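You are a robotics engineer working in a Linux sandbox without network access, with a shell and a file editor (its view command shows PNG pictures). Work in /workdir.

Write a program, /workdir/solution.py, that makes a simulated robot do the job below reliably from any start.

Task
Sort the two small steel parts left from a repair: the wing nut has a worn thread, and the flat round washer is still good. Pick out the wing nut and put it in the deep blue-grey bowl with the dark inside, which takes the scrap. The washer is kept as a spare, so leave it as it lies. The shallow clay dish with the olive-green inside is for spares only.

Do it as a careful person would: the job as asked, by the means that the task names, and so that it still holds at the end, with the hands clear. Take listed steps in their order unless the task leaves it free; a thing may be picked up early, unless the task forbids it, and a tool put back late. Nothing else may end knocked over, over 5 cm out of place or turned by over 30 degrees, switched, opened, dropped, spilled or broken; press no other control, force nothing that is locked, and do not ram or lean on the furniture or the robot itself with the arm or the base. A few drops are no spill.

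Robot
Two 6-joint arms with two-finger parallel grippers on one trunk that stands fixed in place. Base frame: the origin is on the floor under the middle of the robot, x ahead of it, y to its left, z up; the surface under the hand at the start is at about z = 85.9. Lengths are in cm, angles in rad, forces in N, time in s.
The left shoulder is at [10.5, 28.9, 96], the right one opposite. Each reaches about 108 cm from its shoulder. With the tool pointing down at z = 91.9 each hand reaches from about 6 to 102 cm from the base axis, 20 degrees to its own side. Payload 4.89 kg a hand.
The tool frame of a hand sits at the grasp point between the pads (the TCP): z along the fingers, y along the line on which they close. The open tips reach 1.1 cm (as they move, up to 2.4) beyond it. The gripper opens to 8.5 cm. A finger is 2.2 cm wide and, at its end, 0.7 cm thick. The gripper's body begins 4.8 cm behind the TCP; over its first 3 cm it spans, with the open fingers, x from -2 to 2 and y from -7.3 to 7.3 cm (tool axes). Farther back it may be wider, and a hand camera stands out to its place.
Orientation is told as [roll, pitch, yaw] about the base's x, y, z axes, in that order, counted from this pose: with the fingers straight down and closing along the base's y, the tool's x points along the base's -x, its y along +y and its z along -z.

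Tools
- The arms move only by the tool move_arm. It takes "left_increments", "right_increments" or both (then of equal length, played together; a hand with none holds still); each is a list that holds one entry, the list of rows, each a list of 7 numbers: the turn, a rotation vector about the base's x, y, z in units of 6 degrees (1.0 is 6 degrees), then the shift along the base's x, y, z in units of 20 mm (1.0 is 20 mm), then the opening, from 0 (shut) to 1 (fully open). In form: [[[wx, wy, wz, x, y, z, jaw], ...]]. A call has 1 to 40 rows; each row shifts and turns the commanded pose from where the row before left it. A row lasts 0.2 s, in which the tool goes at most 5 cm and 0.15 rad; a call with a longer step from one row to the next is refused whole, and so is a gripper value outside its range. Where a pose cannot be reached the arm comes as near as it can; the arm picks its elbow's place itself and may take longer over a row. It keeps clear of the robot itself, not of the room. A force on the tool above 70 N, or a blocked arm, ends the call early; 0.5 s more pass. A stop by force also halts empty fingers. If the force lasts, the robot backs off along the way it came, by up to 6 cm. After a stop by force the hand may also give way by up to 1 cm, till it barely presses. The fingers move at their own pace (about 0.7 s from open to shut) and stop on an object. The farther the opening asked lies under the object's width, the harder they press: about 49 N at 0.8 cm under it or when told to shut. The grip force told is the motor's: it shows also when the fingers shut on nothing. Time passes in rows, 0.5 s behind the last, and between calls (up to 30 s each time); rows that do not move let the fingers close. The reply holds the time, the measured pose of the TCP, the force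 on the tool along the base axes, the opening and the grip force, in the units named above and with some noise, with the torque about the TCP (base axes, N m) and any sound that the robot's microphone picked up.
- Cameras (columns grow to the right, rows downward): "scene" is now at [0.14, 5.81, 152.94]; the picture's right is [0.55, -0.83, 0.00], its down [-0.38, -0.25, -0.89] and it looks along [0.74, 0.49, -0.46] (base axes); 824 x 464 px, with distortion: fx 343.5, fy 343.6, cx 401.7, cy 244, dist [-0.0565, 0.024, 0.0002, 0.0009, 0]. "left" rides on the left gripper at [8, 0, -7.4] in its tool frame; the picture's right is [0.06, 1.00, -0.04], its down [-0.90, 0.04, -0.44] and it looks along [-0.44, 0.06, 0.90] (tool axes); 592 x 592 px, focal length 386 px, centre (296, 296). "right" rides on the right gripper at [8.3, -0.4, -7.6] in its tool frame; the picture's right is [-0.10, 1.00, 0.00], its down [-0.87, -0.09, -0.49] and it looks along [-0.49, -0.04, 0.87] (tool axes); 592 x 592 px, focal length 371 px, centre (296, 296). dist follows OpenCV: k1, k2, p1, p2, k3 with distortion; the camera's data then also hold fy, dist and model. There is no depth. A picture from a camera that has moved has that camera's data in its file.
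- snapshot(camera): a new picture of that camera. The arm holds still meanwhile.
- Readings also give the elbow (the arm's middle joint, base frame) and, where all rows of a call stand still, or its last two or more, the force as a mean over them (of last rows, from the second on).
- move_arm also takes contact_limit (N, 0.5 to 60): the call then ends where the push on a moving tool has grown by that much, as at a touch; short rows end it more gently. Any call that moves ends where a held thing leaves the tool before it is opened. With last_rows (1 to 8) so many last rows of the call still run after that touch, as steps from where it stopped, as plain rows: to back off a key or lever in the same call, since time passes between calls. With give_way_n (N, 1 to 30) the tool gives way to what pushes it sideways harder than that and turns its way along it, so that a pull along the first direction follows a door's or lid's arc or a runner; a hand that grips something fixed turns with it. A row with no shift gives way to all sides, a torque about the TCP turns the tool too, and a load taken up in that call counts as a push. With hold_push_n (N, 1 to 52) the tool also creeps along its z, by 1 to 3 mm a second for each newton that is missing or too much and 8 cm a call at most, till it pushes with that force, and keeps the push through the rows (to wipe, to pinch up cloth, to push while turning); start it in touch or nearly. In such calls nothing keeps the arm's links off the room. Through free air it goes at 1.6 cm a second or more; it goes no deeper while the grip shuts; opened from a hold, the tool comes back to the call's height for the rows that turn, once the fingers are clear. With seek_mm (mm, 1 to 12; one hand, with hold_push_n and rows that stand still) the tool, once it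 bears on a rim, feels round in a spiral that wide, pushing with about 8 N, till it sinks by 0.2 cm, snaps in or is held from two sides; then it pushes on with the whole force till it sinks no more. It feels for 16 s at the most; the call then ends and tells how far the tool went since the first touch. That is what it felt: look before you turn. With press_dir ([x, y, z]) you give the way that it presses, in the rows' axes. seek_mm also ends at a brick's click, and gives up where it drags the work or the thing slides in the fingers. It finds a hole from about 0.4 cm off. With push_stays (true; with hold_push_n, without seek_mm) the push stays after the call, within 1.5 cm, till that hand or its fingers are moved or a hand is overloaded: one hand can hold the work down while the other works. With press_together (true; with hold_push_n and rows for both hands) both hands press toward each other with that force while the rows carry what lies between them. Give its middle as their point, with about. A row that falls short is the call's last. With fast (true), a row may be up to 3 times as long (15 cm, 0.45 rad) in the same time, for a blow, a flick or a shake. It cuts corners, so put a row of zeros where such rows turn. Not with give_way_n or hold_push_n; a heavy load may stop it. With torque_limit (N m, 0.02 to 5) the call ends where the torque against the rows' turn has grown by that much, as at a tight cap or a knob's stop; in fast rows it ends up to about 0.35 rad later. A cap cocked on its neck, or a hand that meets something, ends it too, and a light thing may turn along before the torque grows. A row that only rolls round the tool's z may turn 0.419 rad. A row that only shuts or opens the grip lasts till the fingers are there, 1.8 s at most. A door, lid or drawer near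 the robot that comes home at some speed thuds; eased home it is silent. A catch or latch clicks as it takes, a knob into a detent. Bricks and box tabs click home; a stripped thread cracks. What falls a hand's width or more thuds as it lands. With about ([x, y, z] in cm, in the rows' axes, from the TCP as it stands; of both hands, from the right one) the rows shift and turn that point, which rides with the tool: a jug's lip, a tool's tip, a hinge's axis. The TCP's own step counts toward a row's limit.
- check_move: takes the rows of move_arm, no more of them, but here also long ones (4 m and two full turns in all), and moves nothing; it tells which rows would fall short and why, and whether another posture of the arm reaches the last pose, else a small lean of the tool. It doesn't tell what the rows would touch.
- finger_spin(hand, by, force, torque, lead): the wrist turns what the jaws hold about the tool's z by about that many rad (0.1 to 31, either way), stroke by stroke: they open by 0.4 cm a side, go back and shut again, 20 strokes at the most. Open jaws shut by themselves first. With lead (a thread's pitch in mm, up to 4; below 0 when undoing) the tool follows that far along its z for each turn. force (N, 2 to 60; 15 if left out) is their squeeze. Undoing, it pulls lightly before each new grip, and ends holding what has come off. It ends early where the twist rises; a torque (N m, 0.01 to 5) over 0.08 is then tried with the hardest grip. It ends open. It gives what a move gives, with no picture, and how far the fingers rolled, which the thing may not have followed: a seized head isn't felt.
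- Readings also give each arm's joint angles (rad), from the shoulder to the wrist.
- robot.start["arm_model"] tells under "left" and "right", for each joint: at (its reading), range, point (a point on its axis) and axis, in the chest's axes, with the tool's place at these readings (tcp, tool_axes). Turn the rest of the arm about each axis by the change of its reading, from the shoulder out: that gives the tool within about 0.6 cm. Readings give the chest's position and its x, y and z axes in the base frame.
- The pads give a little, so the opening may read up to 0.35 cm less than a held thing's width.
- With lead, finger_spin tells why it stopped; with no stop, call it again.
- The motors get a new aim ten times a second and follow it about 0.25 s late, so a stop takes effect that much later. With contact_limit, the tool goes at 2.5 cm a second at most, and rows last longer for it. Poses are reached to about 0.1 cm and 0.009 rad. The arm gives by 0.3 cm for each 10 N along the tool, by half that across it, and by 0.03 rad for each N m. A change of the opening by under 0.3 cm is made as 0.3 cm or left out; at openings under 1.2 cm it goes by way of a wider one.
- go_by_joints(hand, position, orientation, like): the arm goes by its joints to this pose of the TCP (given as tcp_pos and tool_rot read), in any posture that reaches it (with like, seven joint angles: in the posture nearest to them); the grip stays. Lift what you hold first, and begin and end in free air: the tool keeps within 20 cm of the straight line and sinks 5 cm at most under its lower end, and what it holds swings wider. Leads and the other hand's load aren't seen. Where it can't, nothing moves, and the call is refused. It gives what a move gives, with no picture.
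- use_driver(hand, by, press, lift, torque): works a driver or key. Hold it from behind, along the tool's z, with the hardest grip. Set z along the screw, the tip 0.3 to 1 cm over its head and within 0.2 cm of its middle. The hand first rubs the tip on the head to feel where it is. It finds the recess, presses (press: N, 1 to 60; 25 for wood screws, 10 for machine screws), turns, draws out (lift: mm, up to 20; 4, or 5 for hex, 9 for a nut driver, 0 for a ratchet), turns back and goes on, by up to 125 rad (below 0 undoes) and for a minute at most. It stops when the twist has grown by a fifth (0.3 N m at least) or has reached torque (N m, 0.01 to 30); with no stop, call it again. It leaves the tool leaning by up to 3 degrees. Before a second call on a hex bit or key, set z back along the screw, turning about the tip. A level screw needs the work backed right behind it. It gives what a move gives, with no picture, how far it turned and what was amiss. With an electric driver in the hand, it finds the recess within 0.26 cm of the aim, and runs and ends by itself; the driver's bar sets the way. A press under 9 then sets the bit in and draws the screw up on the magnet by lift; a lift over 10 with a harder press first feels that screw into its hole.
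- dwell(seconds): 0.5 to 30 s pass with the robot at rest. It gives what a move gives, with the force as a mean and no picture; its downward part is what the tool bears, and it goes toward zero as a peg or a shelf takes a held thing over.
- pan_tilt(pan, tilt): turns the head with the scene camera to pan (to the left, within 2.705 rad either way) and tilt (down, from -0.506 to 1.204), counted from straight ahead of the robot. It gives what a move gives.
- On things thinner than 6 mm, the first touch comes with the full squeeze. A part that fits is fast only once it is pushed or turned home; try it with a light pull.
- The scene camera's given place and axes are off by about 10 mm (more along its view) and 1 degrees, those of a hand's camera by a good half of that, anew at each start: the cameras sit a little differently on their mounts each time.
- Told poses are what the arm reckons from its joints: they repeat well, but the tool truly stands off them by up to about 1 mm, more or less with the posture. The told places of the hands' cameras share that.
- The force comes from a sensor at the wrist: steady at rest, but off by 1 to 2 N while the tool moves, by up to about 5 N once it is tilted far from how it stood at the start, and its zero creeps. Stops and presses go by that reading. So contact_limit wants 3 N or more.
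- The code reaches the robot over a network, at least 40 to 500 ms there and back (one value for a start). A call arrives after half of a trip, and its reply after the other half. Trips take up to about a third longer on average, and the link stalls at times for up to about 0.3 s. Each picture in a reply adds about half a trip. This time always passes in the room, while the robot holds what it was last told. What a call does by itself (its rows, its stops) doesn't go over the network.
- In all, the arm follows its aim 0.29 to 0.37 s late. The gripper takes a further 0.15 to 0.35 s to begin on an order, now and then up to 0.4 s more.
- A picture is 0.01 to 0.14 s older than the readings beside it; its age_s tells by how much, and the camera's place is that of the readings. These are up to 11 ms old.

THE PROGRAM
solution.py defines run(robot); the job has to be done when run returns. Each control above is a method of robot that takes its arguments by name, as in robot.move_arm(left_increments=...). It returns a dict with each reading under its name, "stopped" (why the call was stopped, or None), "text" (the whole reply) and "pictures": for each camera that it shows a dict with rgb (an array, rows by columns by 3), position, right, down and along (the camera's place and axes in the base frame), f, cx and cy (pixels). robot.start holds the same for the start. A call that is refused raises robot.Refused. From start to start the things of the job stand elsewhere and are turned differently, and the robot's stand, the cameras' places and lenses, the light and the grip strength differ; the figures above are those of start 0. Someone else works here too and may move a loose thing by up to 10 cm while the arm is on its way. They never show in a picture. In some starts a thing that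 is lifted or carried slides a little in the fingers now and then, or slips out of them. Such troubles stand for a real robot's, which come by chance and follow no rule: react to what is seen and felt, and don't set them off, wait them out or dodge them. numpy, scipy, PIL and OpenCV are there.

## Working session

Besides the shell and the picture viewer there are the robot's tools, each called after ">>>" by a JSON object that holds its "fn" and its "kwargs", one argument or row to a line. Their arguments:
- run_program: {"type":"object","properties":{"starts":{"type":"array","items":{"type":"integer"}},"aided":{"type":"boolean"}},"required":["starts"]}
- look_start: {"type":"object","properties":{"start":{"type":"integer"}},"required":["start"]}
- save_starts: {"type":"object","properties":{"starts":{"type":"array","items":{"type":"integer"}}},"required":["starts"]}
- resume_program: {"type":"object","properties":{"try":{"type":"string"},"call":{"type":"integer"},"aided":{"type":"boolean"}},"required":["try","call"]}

Start 0 reads:
t: 0.0
left_tcp_pos: [52.91, 43.84, 115.15]
left_tool_rot: [-0.002, 0.0, 0.0]
left_contact_force: [0.0, 0.0, 0.0]
left_ft_torque: [0.0, 0.0, 0.0]
left_grip_width: 8.51
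left_finger_force: 0.1
left_joint angles: [-0.33, -0.099, 0.0, 1.642, 1.545, 1.569, -0.33]
left_elbow: [2.29, 40.02, 138.3]
right_tcp_pos: [47.41, -0.79, 115.94]
right_tool_rot: [0.0, 0.0, 0.0]
right_contact_force: [0.0, 0.0, 0.0]
right_ft_torque: [0.0, 0.0, 0.0]
right_grip_width: 8.51
right_finger_force: 0.1
right_joint angles: [0.552, 0.183, 0.0, 1.328, 1.51, 1.571, 0.553]
right_elbow: [12.21, -37.3, 137.8]
chest position: [0.01, 0.01, 96.0]
chest axes: [[1.0, -0.0002, 0.0], [0.0002, 1.0, 0.0], [0.0, 0.0, 1.0]]
head pan, tilt: [0.586, 0.473]
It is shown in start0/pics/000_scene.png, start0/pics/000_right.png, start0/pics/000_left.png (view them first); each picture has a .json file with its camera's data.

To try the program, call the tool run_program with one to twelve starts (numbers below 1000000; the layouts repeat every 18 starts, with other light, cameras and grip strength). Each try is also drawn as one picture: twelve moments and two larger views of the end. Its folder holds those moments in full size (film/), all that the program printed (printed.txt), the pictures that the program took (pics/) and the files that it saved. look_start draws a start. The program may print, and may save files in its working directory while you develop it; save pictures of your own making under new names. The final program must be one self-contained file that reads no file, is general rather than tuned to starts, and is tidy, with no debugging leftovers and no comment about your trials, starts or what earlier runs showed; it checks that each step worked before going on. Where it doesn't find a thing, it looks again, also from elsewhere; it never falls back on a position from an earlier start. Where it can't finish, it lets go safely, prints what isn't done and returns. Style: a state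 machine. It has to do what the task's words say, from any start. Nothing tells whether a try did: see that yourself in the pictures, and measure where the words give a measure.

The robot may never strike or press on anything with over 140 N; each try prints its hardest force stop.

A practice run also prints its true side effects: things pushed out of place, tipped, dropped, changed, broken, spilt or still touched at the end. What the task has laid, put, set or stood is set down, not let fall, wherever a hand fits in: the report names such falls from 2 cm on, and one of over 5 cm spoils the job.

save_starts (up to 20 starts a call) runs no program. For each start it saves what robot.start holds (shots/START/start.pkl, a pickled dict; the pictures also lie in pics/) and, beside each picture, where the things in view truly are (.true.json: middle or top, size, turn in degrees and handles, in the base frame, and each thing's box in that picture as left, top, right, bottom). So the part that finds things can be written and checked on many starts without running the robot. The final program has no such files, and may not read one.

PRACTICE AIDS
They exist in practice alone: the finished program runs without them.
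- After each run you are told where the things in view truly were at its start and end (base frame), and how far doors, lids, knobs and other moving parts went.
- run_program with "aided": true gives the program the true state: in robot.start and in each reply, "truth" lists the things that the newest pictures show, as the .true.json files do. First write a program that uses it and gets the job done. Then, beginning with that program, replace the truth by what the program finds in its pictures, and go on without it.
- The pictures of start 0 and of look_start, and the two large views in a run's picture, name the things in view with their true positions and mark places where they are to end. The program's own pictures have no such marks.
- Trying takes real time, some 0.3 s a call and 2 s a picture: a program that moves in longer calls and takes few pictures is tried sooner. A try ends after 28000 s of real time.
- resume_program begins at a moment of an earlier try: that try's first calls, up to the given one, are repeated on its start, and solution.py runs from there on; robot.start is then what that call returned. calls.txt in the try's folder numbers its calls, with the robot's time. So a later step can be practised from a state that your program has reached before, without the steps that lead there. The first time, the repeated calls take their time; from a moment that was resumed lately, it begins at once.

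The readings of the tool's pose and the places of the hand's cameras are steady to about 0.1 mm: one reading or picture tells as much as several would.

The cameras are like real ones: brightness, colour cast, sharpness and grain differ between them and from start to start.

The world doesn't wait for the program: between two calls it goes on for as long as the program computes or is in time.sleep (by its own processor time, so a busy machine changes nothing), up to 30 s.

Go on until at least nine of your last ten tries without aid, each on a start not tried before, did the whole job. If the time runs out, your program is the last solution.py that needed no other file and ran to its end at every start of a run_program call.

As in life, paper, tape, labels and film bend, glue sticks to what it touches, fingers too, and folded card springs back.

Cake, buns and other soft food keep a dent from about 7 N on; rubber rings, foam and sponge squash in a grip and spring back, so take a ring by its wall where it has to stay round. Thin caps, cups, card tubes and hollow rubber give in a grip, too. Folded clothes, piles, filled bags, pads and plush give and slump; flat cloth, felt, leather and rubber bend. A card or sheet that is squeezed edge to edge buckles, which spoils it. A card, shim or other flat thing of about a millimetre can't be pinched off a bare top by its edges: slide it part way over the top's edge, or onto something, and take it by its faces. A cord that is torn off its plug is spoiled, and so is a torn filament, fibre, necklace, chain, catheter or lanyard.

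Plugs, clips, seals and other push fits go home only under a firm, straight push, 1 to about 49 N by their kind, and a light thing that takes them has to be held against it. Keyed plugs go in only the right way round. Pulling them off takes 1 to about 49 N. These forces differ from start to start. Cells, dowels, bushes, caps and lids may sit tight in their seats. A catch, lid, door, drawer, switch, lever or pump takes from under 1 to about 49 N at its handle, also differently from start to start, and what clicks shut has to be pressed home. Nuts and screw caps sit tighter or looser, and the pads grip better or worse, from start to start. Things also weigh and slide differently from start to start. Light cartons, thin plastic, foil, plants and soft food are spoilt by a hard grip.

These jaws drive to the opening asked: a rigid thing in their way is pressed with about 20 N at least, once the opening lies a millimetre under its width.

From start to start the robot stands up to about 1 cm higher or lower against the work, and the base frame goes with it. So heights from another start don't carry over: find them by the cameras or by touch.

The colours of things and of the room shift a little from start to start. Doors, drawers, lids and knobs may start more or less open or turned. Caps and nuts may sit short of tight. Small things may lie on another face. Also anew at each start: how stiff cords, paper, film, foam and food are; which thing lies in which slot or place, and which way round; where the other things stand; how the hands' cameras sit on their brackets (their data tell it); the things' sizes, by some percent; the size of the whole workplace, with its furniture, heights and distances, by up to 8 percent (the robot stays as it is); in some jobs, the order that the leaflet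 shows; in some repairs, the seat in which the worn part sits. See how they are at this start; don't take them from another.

```bash
cd /workdir; ls -laR . | head -50; cat start0/pics/*.json
```

```text
.:
total 16
drwxr-xr-x  4 agent agent 4096 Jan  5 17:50 .
drwxr-xr-x 22 root  root  4096 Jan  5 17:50 ..
drwxr-xr-x  2 agent agent 4096 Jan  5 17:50 pics
drwxr-xr-x  3 agent agent 4096 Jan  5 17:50 start0

./pics:
total 8
drwxr-xr-x 2 agent agent 4096 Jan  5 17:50 .
drwxr-xr-x 4 agent agent 4096 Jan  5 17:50 ..

./start0:
total 12
drwxr-xr-x 3 agent agent 4096 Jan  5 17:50 .
drwxr-xr-x 4 agent agent 4096 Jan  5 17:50 ..
drwxr-xr-x 2 agent agent 4096 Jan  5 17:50 pics

./start0/pics:
total 1360
drwxr-xr-x 2 agent agent   4096 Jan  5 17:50 .
drwxr-xr-x 3 agent agent   4096 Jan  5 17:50 ..
-rw-r--r-- 1 agent agent    196 Jan  1  1970 000_left.json
-rw-r--r-- 1 agent agent 442647 Jan  1  1970 000_left.png
-rw-r--r-- 1 agent agent    197 Jan  1  1970 000_right.json
-rw-r--r-- 1 agent agent 438571 Jan  1  1970 000_right.png
-rw-r--r-- 1 agent agent    268 Jan  1  1970 000_scene.json
-rw-r--r-- 1 agent agent 481696 Jan  1  1970 000_scene.png
{"position": [45.01, 43.89, 122.58], "right": [-0.0626, 0.9975, 0.0331], "down": [0.8963, 0.0416, 0.4414], "along": [0.4389, 0.0573, -0.8967], "f": 385.8, "cx": 296.0, "cy": 296.0, "age_s": 0.025}{"position": [39.13, -1.15, 123.57], "right": [0.0968, 0.9952, 0.0023], "down": [0.8682, -0.0856, 0.4887], "along": [0.4866, -0.0453, -0.8724], "f": 371.0, "cx": 296.0, "cy": 296.0, "age_s": 0.052}{"position": [0.14, 5.81, 152.94], "right": [0.5533, -0.833, 0.0], "down": [-0.3798, -0.2523, -0.89], "along": [0.7414, 0.4924, -0.4559], "f": 343.5, "cx": 401.7, "cy": 244.0, "fy": 343.6, "dist": [-0.0565, 0.024, 0.0002, 0.0009, 0], "model": "radial", "age_s":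 0.035}
```

View /workdir/start0/pics/000_scene.png

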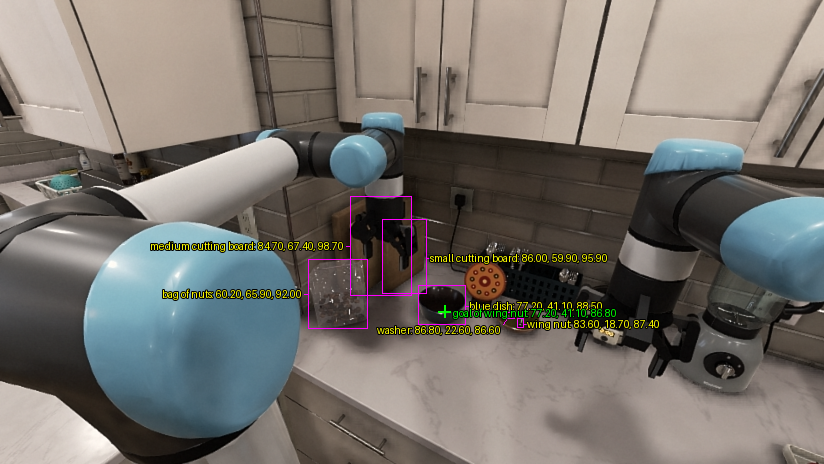

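View /workdir/start0/pics/000_right.png

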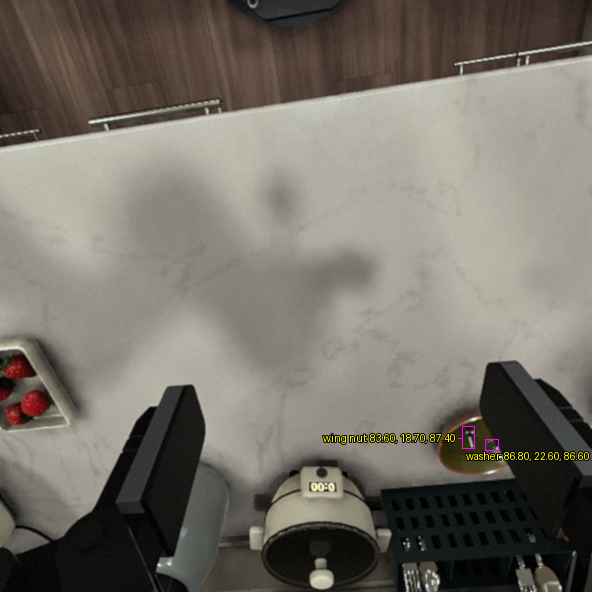

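View /workdir/start0/pics/000_left.png

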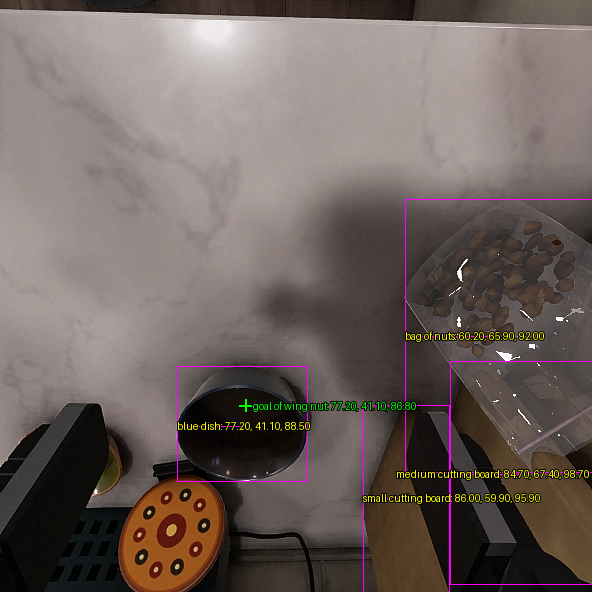

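>>> {"fn": "save_starts", "kwargs": {
  "starts": [0,1,2,3,4,5,6,7,8,9,10,11,12,13,14,15,16,17]
}}

```text
shots/0: start.pkl, pics/000_scene.true.json, pics/000_right.true.json, pics/000_left.true.json
shots/1: start.pkl, pics/000_scene.true.json, pics/000_right.true.json, pics/000_left.true.json
shots/2: start.pkl, pics/000_scene.true.json, pics/000_right.true.json, pics/000_left.true.json
shots/3: start.pkl, pics/000_scene.true.json, pics/000_right.true.json, pics/000_left.true.json
shots/4: start.pkl, pics/000_scene.true.json, pics/000_right.true.json, pics/000_left.true.json
shots/5: start.pkl, pics/000_scene.true.json, pics/000_right.true.json, pics/000_left.true.json
shots/6: start.pkl, pics/000_scene.true.json, pics/000_right.true.json, pics/000_left.true.json
shots/7: start.pkl, pics/000_scene.true.json, pics/000_right.true.json, pics/000_left.true.json
shots/8: start.pkl, pics/000_scene.true.json, pics/000_right.true.json, pics/000_left.true.json
shots/9: start.pkl, pics/000_scene.true.json, pics/000_right.true.json, pics/000_left.true.json
shots/10: start.pkl, pics/000_scene.true.json, pics/000_right.true.json, pics/000_left.true.json
shots/11: start.pkl, pics/000_scene.true.json, pics/000_right.true.json, pics/000_left.true.json
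shots/12: start.pkl, pics/000_scene.true.json, pics/000_right.true.json, pics/000_left.true.json
shots/13: start.pkl, pics/000_scene.true.json, pics/000_right.true.json, pics/000_left.true.json
shots/14: start.pkl, pics/000_scene.true.json, pics/000_right.true.json, pics/000_left.true.json
shots/15: start.pkl, pics/000_scene.true.json, pics/000_right.true.json, pics/000_left.true.json
shots/16: start.pkl, pics/000_scene.true.json, pics/000_right.true.json, pics/000_left.true.json
shots/17: start.pkl, pics/000_scene.true.json, pics/000_right.true.json, pics/000_left.true.json
```

```bash
cd /workdir; ls -la shots/0 shots/0/pics; cat shots/0/pics/*.true.json; python3 -c "
import pickle
d=pickle.load(open('shots/0/start.pkl','rb'))
for k,v in d.items():
    if k=='pictures':
        for c,p in v.items(): print(c,{a:(b if a!='rgb' else b.shape) for a,b in p.items()})
    else: print(k,':',v)
"; nproc; free -g; python3 -c "import cv2,scipy,numpy,sys;print(cv2.__version__,scipy.__version__,numpy.__version__,sys.version)"; pip list 2>/dev/null
```

```text
shots/0:
total 3192
drwxr-xr-x  3 agent agent    4096 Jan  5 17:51 .
drwxr-xr-x 20 agent agent    4096 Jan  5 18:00 ..
drwxr-xr-x  2 agent agent    4096 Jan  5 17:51 pics
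-rw-r--r--  1 agent agent 3254610 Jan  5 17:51 start.pkl

shots/0/pics:
total 1424
drwxr-xr-x 2 agent agent   4096 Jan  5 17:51 .
drwxr-xr-x 3 agent agent   4096 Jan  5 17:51 ..
-rw-r--r-- 1 agent agent    196 Jan  1  1970 000_left.json
-rw-r--r-- 1 agent agent 462996 Jan  1  1970 000_left.png
-rw-r--r-- 1 agent agent    980 Jan  1  1970 000_left.true.json
-rw-r--r-- 1 agent agent    197 Jan  1  1970 000_right.json
-rw-r--r-- 1 agent agent 463129 Jan  1  1970 000_right.png
-rw-r--r-- 1 agent agent    922 Jan  1  1970 000_right.true.json
-rw-r--r-- 1 agent agent    268 Jan  1  1970 000_scene.json
-rw-r--r-- 1 agent agent 489811 Jan  1  1970 000_scene.png
-rw-r--r-- 1 agent agent   1038 Jan  1  1970 000_scene.true.json
{"time_s": 0.0, "things": [{"name": "wing nut", "centre": [83.6, 18.7, 87.4], "size": [3.4, 1.1, 1.9], "yaw": 6.0, "tilt": 0, "foot_top_z": [86.5, 88.3]}, {"name": "blue dish", "centre": [77.2, 41.1, 88.5], "size": [14.1, 14.1, 5.1], "yaw": 165.0, "tilt": 0, "foot_top_z": [85.9, 91.0], "box": [177, 366, 307, 481]}, {"name": "washer", "centre": [86.8, 22.6, 86.6], "size": [2.1, 2.1, 0.2], "yaw": 6.0, "tilt": 0, "foot_top_z": [86.5, 86.7]}, {"name": "bag of nuts", "centre": [60.2, 65.9, 92.0], "corners": [[58.0, 74.9, 97.0], [51.5, 66.6, 86.7], [62.4, 58.0, 86.5], [69.4, 65.7, 96.9]], "top_z": 98.9, "box": [405, 199, 592, 472]}, {"name": "small cutting board", "centre": [86.0, 59.9, 95.9], "size": [20.2, 2.8, 19.9], "yaw": -7.0, "tilt": 0, "foot_top_z": [85.9, 105.9], "box": [363, 405, 449, 592]}, {"name": "medium cutting board", "centre": [84.7, 67.4, 98.7], "size": [31.0, 3.0, 25.6], "yaw": -1.0, "tilt": 0, "foot_top_z": [85.9, 111.5], "box": [450, 361, 592, 584]}]}{"time_s": 0.0, "things": [{"name": "wing nut", "centre": [83.6, 18.7, 87.4], "size": [3.4, 1.1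, 1.9], "yaw": 6.0, "tilt": 0, "foot_top_z": [86.5, 88.3], "box": [462, 426, 474, 448]}, {"name": "blue dish", "centre": [77.2, 41.1, 88.5], "size": [14.1, 14.1, 5.1], "yaw": 165.0, "tilt": 0, "foot_top_z": [85.9, 91.0]}, {"name": "washer", "centre": [86.8, 22.6, 86.6], "size": [2.1, 2.1, 0.2], "yaw": 6.0, "tilt": 0, "foot_top_z": [86.5, 86.7], "box": [485, 439, 498, 450]}, {"name": "bag of nuts", "centre": [60.2, 65.9, 92.0], "corners": [[58.0, 74.9, 97.0], [51.5, 66.6, 86.7], [62.4, 58.0, 86.5], [69.4, 65.7, 96.9]], "top_z": 98.9}, {"name": "small cutting board", "centre": [86.0, 59.9, 95.9], "size": [20.2, 2.8, 19.9], "yaw": -7.0, "tilt": 0, "foot_top_z": [85.9, 105.9]}, {"name": "medium cutting board", "centre": [84.7, 67.4, 98.7], "size": [31.0, 3.0, 25.6], "yaw": -1.0, "tilt": 0, "foot_top_z": [85.9, 111.5]}]}{"time_s": 0.0, "things": [{"name": "wing nut", "centre": [83.6, 18.7, 87.4], "size": [3.4, 1.1, 1.9], "yaw": 6.0, "tilt": 0, "foot_top_z": [86.5, 88.3], "box": [517, 318, 523, 327]}, {"name": "blue dish", "centre": [77.2, 41.1, 88.5], "size": [14.1, 14.1, 5.1], "yaw": 165.0, "tilt": 0, "foot_top_z": [85.9, 91.0], "box": [418, 285, 465, 324]}, {"name": "washer", "centre": [86.8, 22.6, 86.6], "size": [2.1, 2.1, 0.2], "yaw": 6.0, "tilt": 0, "foot_top_z": [86.5, 86.7], "box": [507, 312, 514, 318]}, {"name": "bag of nuts", "centre": [60.2, 65.9, 92.0], "corners": [[58.0, 74.9, 97.0], [51.5, 66.6, 86.7], [62.4, 58.0, 86.5], [69.4, 65.7, 96.9]], "top_z": 98.9, "box": [308, 259, 367, 328]}, {"name": "small cutting board", "centre": [86.0, 59.9, 95.9], "size": [20.2, 2.8, 19.9], "yaw": -7.0, "tilt": 0, "foot_top_z": [85.9, 105.9], "box": [382, 219, 426, 293]}, {"name": "medium cutting board", "centre": [84.7, 67.4, 98.7], "size": [31.0, 3.0, 25.6], "yaw": -1.0, "tilt":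 0, "foot_top_z": [85.9, 111.5], "box": [350, 196, 411, 295]}]}stopped : None
text : t: 0.0
left_tcp_pos: [52.91, 43.84, 115.15]
left_tool_rot: [-0.002, 0.0, 0.0]
left_contact_force: [0.0, 0.0, 0.0]
left_ft_torque: [0.0, 0.0, 0.0]
left_grip_width: 8.51
left_finger_force: 0.1
left_joint angles: [-0.33, -0.099, 0.0, 1.642, 1.545, 1.569, -0.33]
left_elbow: [2.29, 40.02, 138.3]
right_tcp_pos: [47.41, -0.79, 115.94]
right_tool_rot: [0.0, 0.0, 0.0]
right_contact_force: [0.0, 0.0, 0.0]
right_ft_torque: [0.0, 0.0, 0.0]
right_grip_width: 8.51
right_finger_force: 0.1
right_joint angles: [0.552, 0.183, 0.0, 1.328, 1.51, 1.571, 0.553]
right_elbow: [12.21, -37.3, 137.8]
chest position: [0.01, 0.01, 96.0]
chest axes: [[1.0, -0.0002, 0.0], [0.0002, 1.0, 0.0], [0.0, 0.0, 1.0]]
head pan, tilt: [0.586, 0.473]
t : 0.0
left_tcp_pos : [52.91, 43.84, 115.15]
left_tool_rot : [-0.002, 0.0, 0.0]
left_contact_force : [0.0, 0.0, 0.0]
left_ft_torque : [0.0, 0.0, 0.0]
left_grip_width : 8.51
left_finger_force : 0.1
left_joint angles : [-0.33, -0.099, 0.0, 1.642, 1.545, 1.569, -0.33]
left_elbow : [2.29, 40.02, 138.3]
right_tcp_pos : [47.41, -0.79, 115.94]
right_tool_rot : [0.0, 0.0, 0.0]
right_contact_force : [0.0, 0.0, 0.0]
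right_ft_torque : [0.0, 0.0, 0.0]
right_grip_width : 8.51
right_finger_force : 0.1
right_joint angles : [0.552, 0.183, 0.0, 1.328, 1.51, 1.571, 0.553]
right_elbow : [12.21, -37.3, 137.8]
chest position : [0.01, 0.01, 96.0]
chest axes : [[1.0, -0.0002, 0.0], [0.0002, 1.0, 0.0], [0.0, 0.0, 1.0]]
head pan, tilt : [0.586, 0.473]
scene {'position': array([1.4000e-01, 5.8100e+00, 1.5294e+02]), 'right': array([ 0.5533, -0.833 ,  0.    ]), 'down': array([-0.3798, -0.2523, -0.89  ]), 'along': array([ 0.7414,  0.4924, -0.4559]), 'f': 343.5, 'cx': 401.7, 'cy': 244.0, 'fy': 343.6, 'dist': array([-0.0565,  0.024 ,  0.0002,  0.0009,  0.    ]), 'model': 'radial', 'age_s': 0.035, 'rgb': (464, 824, 3)}
right {'position': array([ 39.13,  -1.15, 123.57]), 'right': array([0.0968, 0.9952, 0.0023]), 'down': array([ 0.8682, -0.0856,  0.4887]), 'along': array([ 0.4866, -0.0453, -0.8724]), 'f': 371.0, 'cx': 296.0, 'cy': 296.0, 'age_s': 0.052, 'rgb': (592, 592, 3)}
left {'position': array([ 45.01,  43.89, 122.58]), 'right': array([-0.0626,  0.9975,  0.0331]), 'down': array([0.8963, 0.0416, 0.4414]), 'along': array([ 0.4389,  0.0573, -0.8967]), 'f': 385.8, 'cx': 296.0, 'cy': 296.0, 'age_s': 0.025, 'rgb': (592, 592, 3)}
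arm_model : {'left': {'at': [-0.32987, -0.09913, 0.0, 1.64288, 1.54392, 1.56957, -0.33039], 'range': [[-2.96706, 2.96706], [-1.65806, 1.95477], [0.0, 0.0], [0.03491, 2.86234], [-1.15192, 4.76475], [-2.96706, 2.96706], [-3.05433, 3.05433]], 'point': [[6.0, 42.0, 0.0], [10.47, 28.94, 0.0], [10.47, 28.94, 0.0], [2.25, 39.98, 42.29], [39.32, 52.67, 43.35], [43.44, 40.65, 43.35], [52.9, 43.88, 33.35]], 'axis': [[0.0, 0.0, -1.0], [-0.3239, 0.9461, 0.0], [0.0, 0.0, 0.0], [-0.3239, 0.9461, 0.0], [0.3239, -0.9461, 0.0], [0.9461, 0.3239, 0.0003], [-0.0007, 0.0012, 1.0]], 'slides': [False, False, False, False, False, False, False], 'tcp': [52.91, 43.86, 19.15], 'tool_axes': [[-1.0, 0.0006, -0.0007], [0.0006, 1.0, -0.0012], [0.0007, -0.0012, -1.0]]}, 'right': {'at': [0.55187, 0.18326, 0.0, 1.3275, 1.51041, 1.57062, 0.5524], 'range': [[-2.96706, 2.96706], [-1.65806, 1.95477], [0.0, 0.0], [0.03491, 2.86234], [-1.15192, 4.76475], [-2.96706, 2.96706], [-3.05433, 3.05433]], 'point': [[6.0, -42.0, 0.0], [-1.23, -30.25, 0.0], [-1.23, -30.25, 0.0], [12.23, -37.34, 41.79], [45.55, -16.83, 44.14], [38.89, -6.02, 44.14], [47.41, -0.77, 34.14]], 'axis': [[0.0, 0.0, 1.0], [-0.5242, 0.8516, 0.0], [0.0, 0.0, 0.0], [-0.5242, 0.8516, 0.0], [0.5242, -0.8516, 0.0], [-0.8516, -0.5242, 0.0003], [-0.0003, 0.0, -1.0]], 'slides': [False, False, False, False, False, False, False], 'tcp': [47.4, -0.78, 19.94], 'tool_axes': [[-1.0, 0.0006, 0.0003], [0.0006, 1.0, 0.0], [-0.0003, 0.0, -1.0]]}}
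2
               total        used        free      shared  buff/cache   available
Mem:               3           0           3           0           0           3
Swap:              0           0           0
4.12.0 1.16.1 2.3.5 3.13.15 (main, Aug  5 2026, 12:25:43) [GCC 15.3.0]
```

```bash
cd /workdir; python3 -c "
import pickle,json,numpy as np,cv2
for s in range(18):
    d=pickle.load(open(f'shots/{s}/start.pkl','rb'))
    print('---',s,d['left_tcp_pos'],d['right_tcp_pos'],d['head pan, tilt'],d['chest position'], d['pictures']['scene']['position'])
    seen={}
    for c in ['scene','left','right']:
        for t in json.load(open(f'shots/{s}/pics/000_{c}.true.json'))['things']:
            seen.setdefault(t['name'],[t,[]])
            if 'box' in t: seen[t['name']][1].append(c)
    for n,(t,cs) in seen.items():
        print('   ',n,t['centre'],t.get('size'),t.get('yaw'),t.get('tilt'),t.get('foot_top_z'),cs)
for k in range(6):
    rows=[]
    for s in range(3*k,3*k+3):
        d=pickle.load(open(f'shots/{s}/start.pkl','rb'))['pictures']
        r=np.hstack([d['scene']['rgb']]+[cv2.resize(d[c]['rgb'],(464,464),interpolation=cv2.INTER_AREA) for c in ['left','right']])
        rows.append(r)
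    cv2.imwrite(f'/tmp/m{k}.png',np.vstack(rows)[...,::-1])
"
```

```text
--- 0 [52.91, 43.84, 115.15] [47.41, -0.79, 115.94] [0.586, 0.473] [0.01, 0.01, 96.0] [1.4000e-01 5.8100e+00 1.5294e+02]
    wing nut [83.6, 18.7, 87.4] [3.4, 1.1, 1.9] 6.0 0 [86.5, 88.3] ['scene', 'right']
    blue dish [77.2, 41.1, 88.5] [14.1, 14.1, 5.1] 165.0 0 [85.9, 91.0] ['scene', 'left']
    washer [86.8, 22.6, 86.6] [2.1, 2.1, 0.2] 6.0 0 [86.5, 86.7] ['scene', 'right']
    bag of nuts [60.2, 65.9, 92.0] None None None None ['scene', 'left']
    small cutting board [86.0, 59.9, 95.9] [20.2, 2.8, 19.9] -7.0 0 [85.9, 105.9] ['scene', 'left']
    medium cutting board [84.7, 67.4, 98.7] [31.0, 3.0, 25.6] -1.0 0 [85.9, 111.5] ['scene', 'left']
--- 1 [40.27, 25.07, 129.54] [37.4, -10.29, 125.38] [-0.103, 0.745] [0.02, 0.02, 96.01] [  0.76  -0.96 150.21]
    blue dish [79.5, 22.6, 100.8] [17.1, 17.1, 6.2] 166.0 0 [97.7, 103.8] ['scene', 'left', 'right']
    washer [99.4, -3.2, 98.5] [2.4, 2.4, 0.3] -8.0 0 [98.3, 98.6] ['scene', 'left']
    bag of nuts [64.4, 48.1, 108.3] [19.3, 10.9, 21.2] -41.0 0 [97.7, 118.9] ['scene', 'left']
--- 2 [48.07, 28.9, 121.72] [53.39, -17.11, 116.17] [0.463, 0.62] [-0.01, -0.02, 96.0] [  0.36   4.47 151.44]
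    wing nut [90.5, -3.6, 87.7] [3.6, 1.2, 1.8] 8.0 0 [86.8, 88.6] ['scene', 'right']
    blue dish [78.7, 19.4, 88.8] [14.0, 14.0, 5.0] 34.0 0 [86.2, 91.3] ['scene', 'left', 'right']
    washer [93.6, 0.5, 86.9] [2.3, 2.3, 0.3] 8.0 0 [86.8, 87.0] ['scene', 'right']
    bag of nuts [66.2, 46.1, 91.8] None None None None ['scene', 'left']
--- 3 [44.16, 34.49, 127.71] [38.17, -6.94, 126.23] [0.555, 0.602] [-0.02, 0.0, 95.99] [-3.0000e-02  5.3100e+00  1.5161e+02]
    wing nut [90.7, 2.7, 97.0] [4.2, 1.4, 2.1] 8.0 0 [95.9, 98.0] ['scene', 'right']
    blue dish [75.5, 29.5, 98.2] [16.0, 16.0, 5.7] -73.0 0 [95.3, 101.1] ['scene', 'left', 'right']
    washer [94.2, 7.3, 96.1] [2.7, 2.7, 0.3] 8.0 0 [95.9, 96.2] ['scene', 'left', 'right']
    bag of nuts [59.7, 52.9, 105.8] [19.1, 10.4, 20.9] -38.0 0 [95.3, 116.2] ['scene', 'left']
    salt bottle [38.2, 72.3, 106.1] [6.6, 6.6, 21.6] -106.0 0 [95.3, 116.9] ['scene']
--- 4 [43.31, 19.35, 123.6] [43.89, -17.97, 126.29] [0.197, 0.77] [-0.01, 0.01, 96.02] [  0.51   1.82 149.98]
    wing nut [89.0, -11.6, 100.1] [3.9, 1.3, 2.2] 2.0 0 [99.0, 101.2] ['scene', 'right']
    blue dish [73.3, 22.2, 101.4] [17.1, 17.1, 6.2] -142.0 0 [98.3, 104.5] ['scene', 'left', 'right']
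    washer [93.3, -7.0, 99.1] [2.8, 2.8, 0.3] 2.0 0 [99.0, 99.3] ['scene', 'left', 'right']
    bag of nuts [58.9, 45.1, 108.4] [20.0, 10.3, 20.2] -42.0 0 [98.3, 118.5] ['scene', 'left']
--- 5 [40.43, 38.78, 122.42] [47.4, 0.42, 114.97] [0.361, 0.483] [0.01, 0.0, 95.99] [  1.19   3.7  152.82]
    wing nut [83.6, 17.7, 86.7] [3.3, 1.1, 1.9] -8.0 0 [85.8, 87.6] ['scene', 'left', 'right']
    blue dish [70.0, 44.6, 87.8] [14.2, 14.2, 5.1] 86.0 0 [85.3, 90.4] ['scene', 'left', 'right']
    washer [87.6, 20.8, 85.9] [2.4, 2.4, 0.3] -8.0 0 [85.8, 86.1] ['scene', 'left']
    bag of nuts [55.4, 66.5, 91.6] None None None None ['scene', 'left']
--- 6 [54.8, 43.19, 121.91] [38.82, -1.05, 122.28] [0.183, 0.909] [-0.0, 0.01, 96.0] [ -0.31   1.54 148.74]
    wing nut [79.1, 16.4, 88.1] [3.6, 1.2, 1.9] 20.0 0 [87.2, 89.1] ['scene', 'left', 'right']
    blue dish [68.5, 37.8, 89.3] [14.9, 14.9, 5.4] 4.0 0 [86.6, 92.0] ['scene', 'left', 'right']
    washer [81.4, 21.4, 87.3] [2.2, 2.2, 0.2] 20.0 0 [87.2, 87.4] ['scene', 'left', 'right']
    bag of nuts [56.4, 65.4, 93.2] None None None None ['scene', 'left']
    painted plate [84.4, 37.1, 94.2] [14.4, 14.4, 1.0] -69.0 72 [87.2, 101.2] ['scene', 'left']
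    small cutting board [82.5, 59.2, 96.2] [22.4, 3.1, 19.1] -8.0 0 [86.6, 105.8] ['scene', 'left']
    medium cutting board [81.3, 66.8, 100.2] [32.5, 3.2, 27.0] -2.0 0 [86.6, 113.7] ['scene', 'left']
    plate stand [83.6, 36.8, 92.5] [7.1, 7.6, 11.8] -69.0 0 [86.6, 98.4] ['scene', 'left']
--- 7 [35.04, 16.67, 128.68] [42.51, -21.02, 128.07] [0.016, 0.473] [0.0, 0.01, 95.99] [  1.89   0.17 152.93]
    wing nut [90.2, -14.8, 95.7] [3.8, 1.2, 2.0] -6.0 0 [94.8, 96.7] ['scene', 'right']
    blue dish [83.9, 10.4, 97.1] [16.6, 16.6, 6.0] 1.0 0 [94.1, 100.1] ['scene', 'left', 'right']
    washer [94.9, -11.0, 94.9] [2.7, 2.7, 0.3] -6.0 0 [94.8, 95.0] ['scene', 'left', 'right']
--- 8 [40.62, 38.63, 123.36] [47.49, -1.16, 116.65] [0.182, 0.574] [-0.0, -0.0, 96.0] [  1.41   1.83 151.89]
    wing nut [80.9, 13.9, 89.8] [3.4, 1.1, 1.9] 17.0 0 [88.8, 90.7] ['scene', 'right']
    blue dish [67.4, 41.6, 91.0] [15.1, 15.1, 5.4] -62.0 0 [88.3, 93.7] ['scene', 'left']
    washer [83.5, 18.7, 89.0] [2.5, 2.5, 0.3] 17.0 0 [88.8, 89.1] ['scene', 'left']
    rice cooker cook button [82.0, -5.0, 91.6] None None None None ['scene', 'right']
    bag of nuts [54.3, 66.2, 97.4] [18.1, 9.4, 18.3] -42.0 0 [88.3, 106.5] ['scene', 'left']
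--- 9 [32.7, 20.9, 134.77] [37.79, -8.77, 128.55] [0.469, 0.553] [0.0, 0.0, 95.98] [  0.54   4.64 152.1 ]
    wing nut [96.4, 1.1, 99.7] [3.8, 1.2, 2.1] 19.0 0 [98.6, 100.7] ['scene', 'left', 'right']
    blue dish [81.0, 24.3, 101.0] [17.0, 17.0, 6.1] 157.0 0 [98.0, 104.1] ['scene', 'left', 'right']
    washer [99.1, 6.7, 98.8] [2.8, 2.8, 0.3] 19.0 0 [98.6, 98.9] ['scene', 'left', 'right']
--- 10 [32.72, 20.86, 132.53] [35.88, -14.73, 131.77] [-0.117, 0.599] [0.01, 0.0, 96.0] [  1.42  -1.17 151.64]
    wing nut [91.4, -4.1, 97.0] [4.0, 1.3, 2.1] 19.0 0 [95.9, 98.1] ['scene', 'left', 'right']
    blue dish [84.2, 21.9, 98.3] [16.7, 16.7, 6.0] 172.0 0 [95.3, 101.3] ['scene', 'left', 'right']
    washer [94.0, 1.4, 96.1] [2.5, 2.5, 0.3] 19.0 0 [95.9, 96.2] ['scene', 'left', 'right']
--- 11 [36.14, 14.19, 129.14] [42.9, -20.2, 126.7] [-0.202, 0.483] [0.0, -0.0, 95.98] [  1.66  -2.1  152.83]
    wing nut [92.3, -11.7, 99.9] [4.3, 1.4, 2.1] -23.0 0 [98.8, 100.9] ['scene', 'left', 'right']
    blue dish [82.5, 18.1, 101.3] [17.2, 17.2, 6.2] -85.0 0 [98.2, 104.4] ['scene', 'left', 'right']
    washer [98.1, -9.4, 99.0] [2.7, 2.7, 0.3] -23.0 0 [98.8, 99.1] ['left', 'right']
--- 12 [49.3, 26.63, 123.46] [38.19, -6.73, 125.41] [0.183, 0.787] [-0.0, 0.01, 96.0] [  0.43   1.68 149.82]
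    wing nut [96.5, 2.8, 97.7] [3.7, 1.2, 2.0] -1.0 0 [96.8, 98.7] ['right']
    blue dish [80.8, 24.1, 98.9] [15.5, 15.5, 5.6] -49.0 0 [96.2, 101.7] ['scene', 'left', 'right']
    washer [100.6, 6.7, 96.9] [2.5, 2.5, 0.3] -1.0 0 [96.8, 97.0] ['left', 'right']
    bag of nuts [59.5, 52.9, 106.6] [19.2, 10.8, 21.0] -35.0 0 [96.2, 117.1] ['scene', 'left']
--- 13 [42.36, 45.46, 121.52] [38.83, 0.27, 120.46] [0.195, 0.661] [-0.0, 0.02, 96.0] [  1.04   1.91 151.02]
    wing nut [86.8, 12.5, 89.9] [3.5, 1.2, 1.9] 9.0 0 [89.0, 90.9] ['right']
    blue dish [75.1, 42.3, 91.0] [14.0, 14.0, 5.0] -79.0 0 [88.4, 93.5] ['scene', 'left', 'right']
    washer [89.7, 16.6, 89.1] [2.2, 2.2, 0.2] 9.0 0 [89.0, 89.2] ['right']
    bag of nuts [60.0, 64.2, 97.7] [18.1, 9.6, 18.5] -45.0 0 [88.4, 106.9] ['scene', 'left']
--- 14 [48.87, 27.4, 124.62] [40.1, -56.98, 119.05] [-0.129, 0.653] [0.0, 0.0, 95.99] [  1.19  -1.26 151.1 ]
    wing nut [89.6, -2.7, 95.7] [4.2, 1.4, 2.0] -14.0 0 [94.6, 96.7] ['scene']
    blue dish [81.4, 28.0, 97.0] [16.5, 16.5, 5.9] -9.0 0 [94.0, 99.9] ['scene', 'left']
    washer [94.7, 0.3, 94.8] [2.3, 2.3, 0.3] -14.0 0 [94.6, 94.9] ['left']
    bag of nuts [61.5, 48.3, 103.7] [18.5, 10.3, 19.5] -41.0 0 [94.0, 113.5] ['scene', 'left']
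    strawberry [68.5, -65.2, 95.9] [4.0, 3.5, 3.0] -159.0 0 [94.4, 97.4] ['scene', 'scene', 'scene', 'scene', 'right', 'right', 'right', 'right']
    berry dish [72.1, -67.8, 95.3] [15.8, 11.6, 2.6] 1.0 0 [94.0, 96.7] ['scene', 'right']
--- 15 [53.08, 41.48, 114.63] [47.4, -0.51, 117.0] [0.588, 0.531] [0.01, 0.01, 95.99] [-1.0000e-02  5.7300e+00  1.5233e+02]
    wing nut [81.8, 12.8, 89.2] [3.4, 1.1, 1.8] 2.0 0 [88.2, 90.1] ['scene', 'left', 'right']
    blue dish [67.9, 33.6, 90.3] [14.5, 14.5, 5.2] -109.0 0 [87.7, 92.9] ['scene', 'left', 'right']
    washer [85.4, 16.6, 88.4] [2.5, 2.5, 0.3] 2.0 0 [88.2, 88.5] ['scene', 'right']
    bag of nuts [53.8, 61.6, 96.8] [17.5, 9.3, 18.1] -42.0 0 [87.7, 105.8] ['scene', 'left']
    small cutting board [82.8, 54.6, 98.1] [20.6, 2.9, 20.9] -9.0 0 [87.7, 108.6] ['scene', 'left']
    medium cutting board [81.9, 62.3, 100.2] [33.0, 3.2, 25.1] -3.0 0 [87.7, 112.8] ['scene', 'left']
    painted plate [85.5, 28.9, 95.0] [13.9, 13.9, 1.0] -59.0 72 [88.2, 101.7] ['scene', 'left', 'right']
    large cutting board [82.0, 69.0, 101.9] [33.8, 2.9, 28.4] 0.0 0 [87.7, 116.1] ['scene', 'left']
    plate stand [84.8, 28.5, 93.4] [6.9, 7.3, 11.4] -59.0 0 [87.7, 99.1] ['scene', 'left', 'right']
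    wide drawer cabinet top drawer [59.7, 38.9, 72.5] None None None None ['scene']
    rice cooker cook button [81.3, -9.2, 91.0] None None None None ['scene', 'right']
--- 16 [48.8, 27.42, 124.85] [37.85, -8.67, 126.89] [0.143, 0.695] [0.0, -0.0, 95.99] [  0.98   1.38 150.7 ]
    wing nut [95.4, 1.7, 101.1] [3.9, 1.3, 2.2] 1.0 0 [100.1, 102.2] ['right']
    blue dish [80.7, 30.2, 102.6] [17.5, 17.5, 6.3] 131.0 0 [99.4, 105.7] ['scene', 'left', 'right']
    washer [99.9, 6.3, 100.2] [2.7, 2.7, 0.3] 1.0 0 [100.1, 100.4] ['scene', 'left', 'right']
    bag of nuts [59.1, 55.3, 110.2] [20.0, 10.3, 21.5] -36.0 0 [99.4, 120.9] ['scene', 'left']
--- 17 [33.22, 20.06, 130.05] [44.2, -17.21, 125.21] [0.255, 0.426] [0.0, -0.01, 95.99] [  1.66   2.67 153.44]
    wing nut [88.4, -0.9, 96.8] [3.7, 1.2, 2.1] 0.0 0 [95.7, 97.8] ['scene', 'left', 'right']
    blue dish [76.9, 20.2, 97.9] [15.8, 15.8, 5.7] -19.0 0 [95.1, 100.8] ['scene', 'left', 'right']
    washer [92.4, 3.1, 95.8] [2.4, 2.4, 0.3] 0.0 0 [95.7, 96.0] ['scene', 'left', 'right']
```

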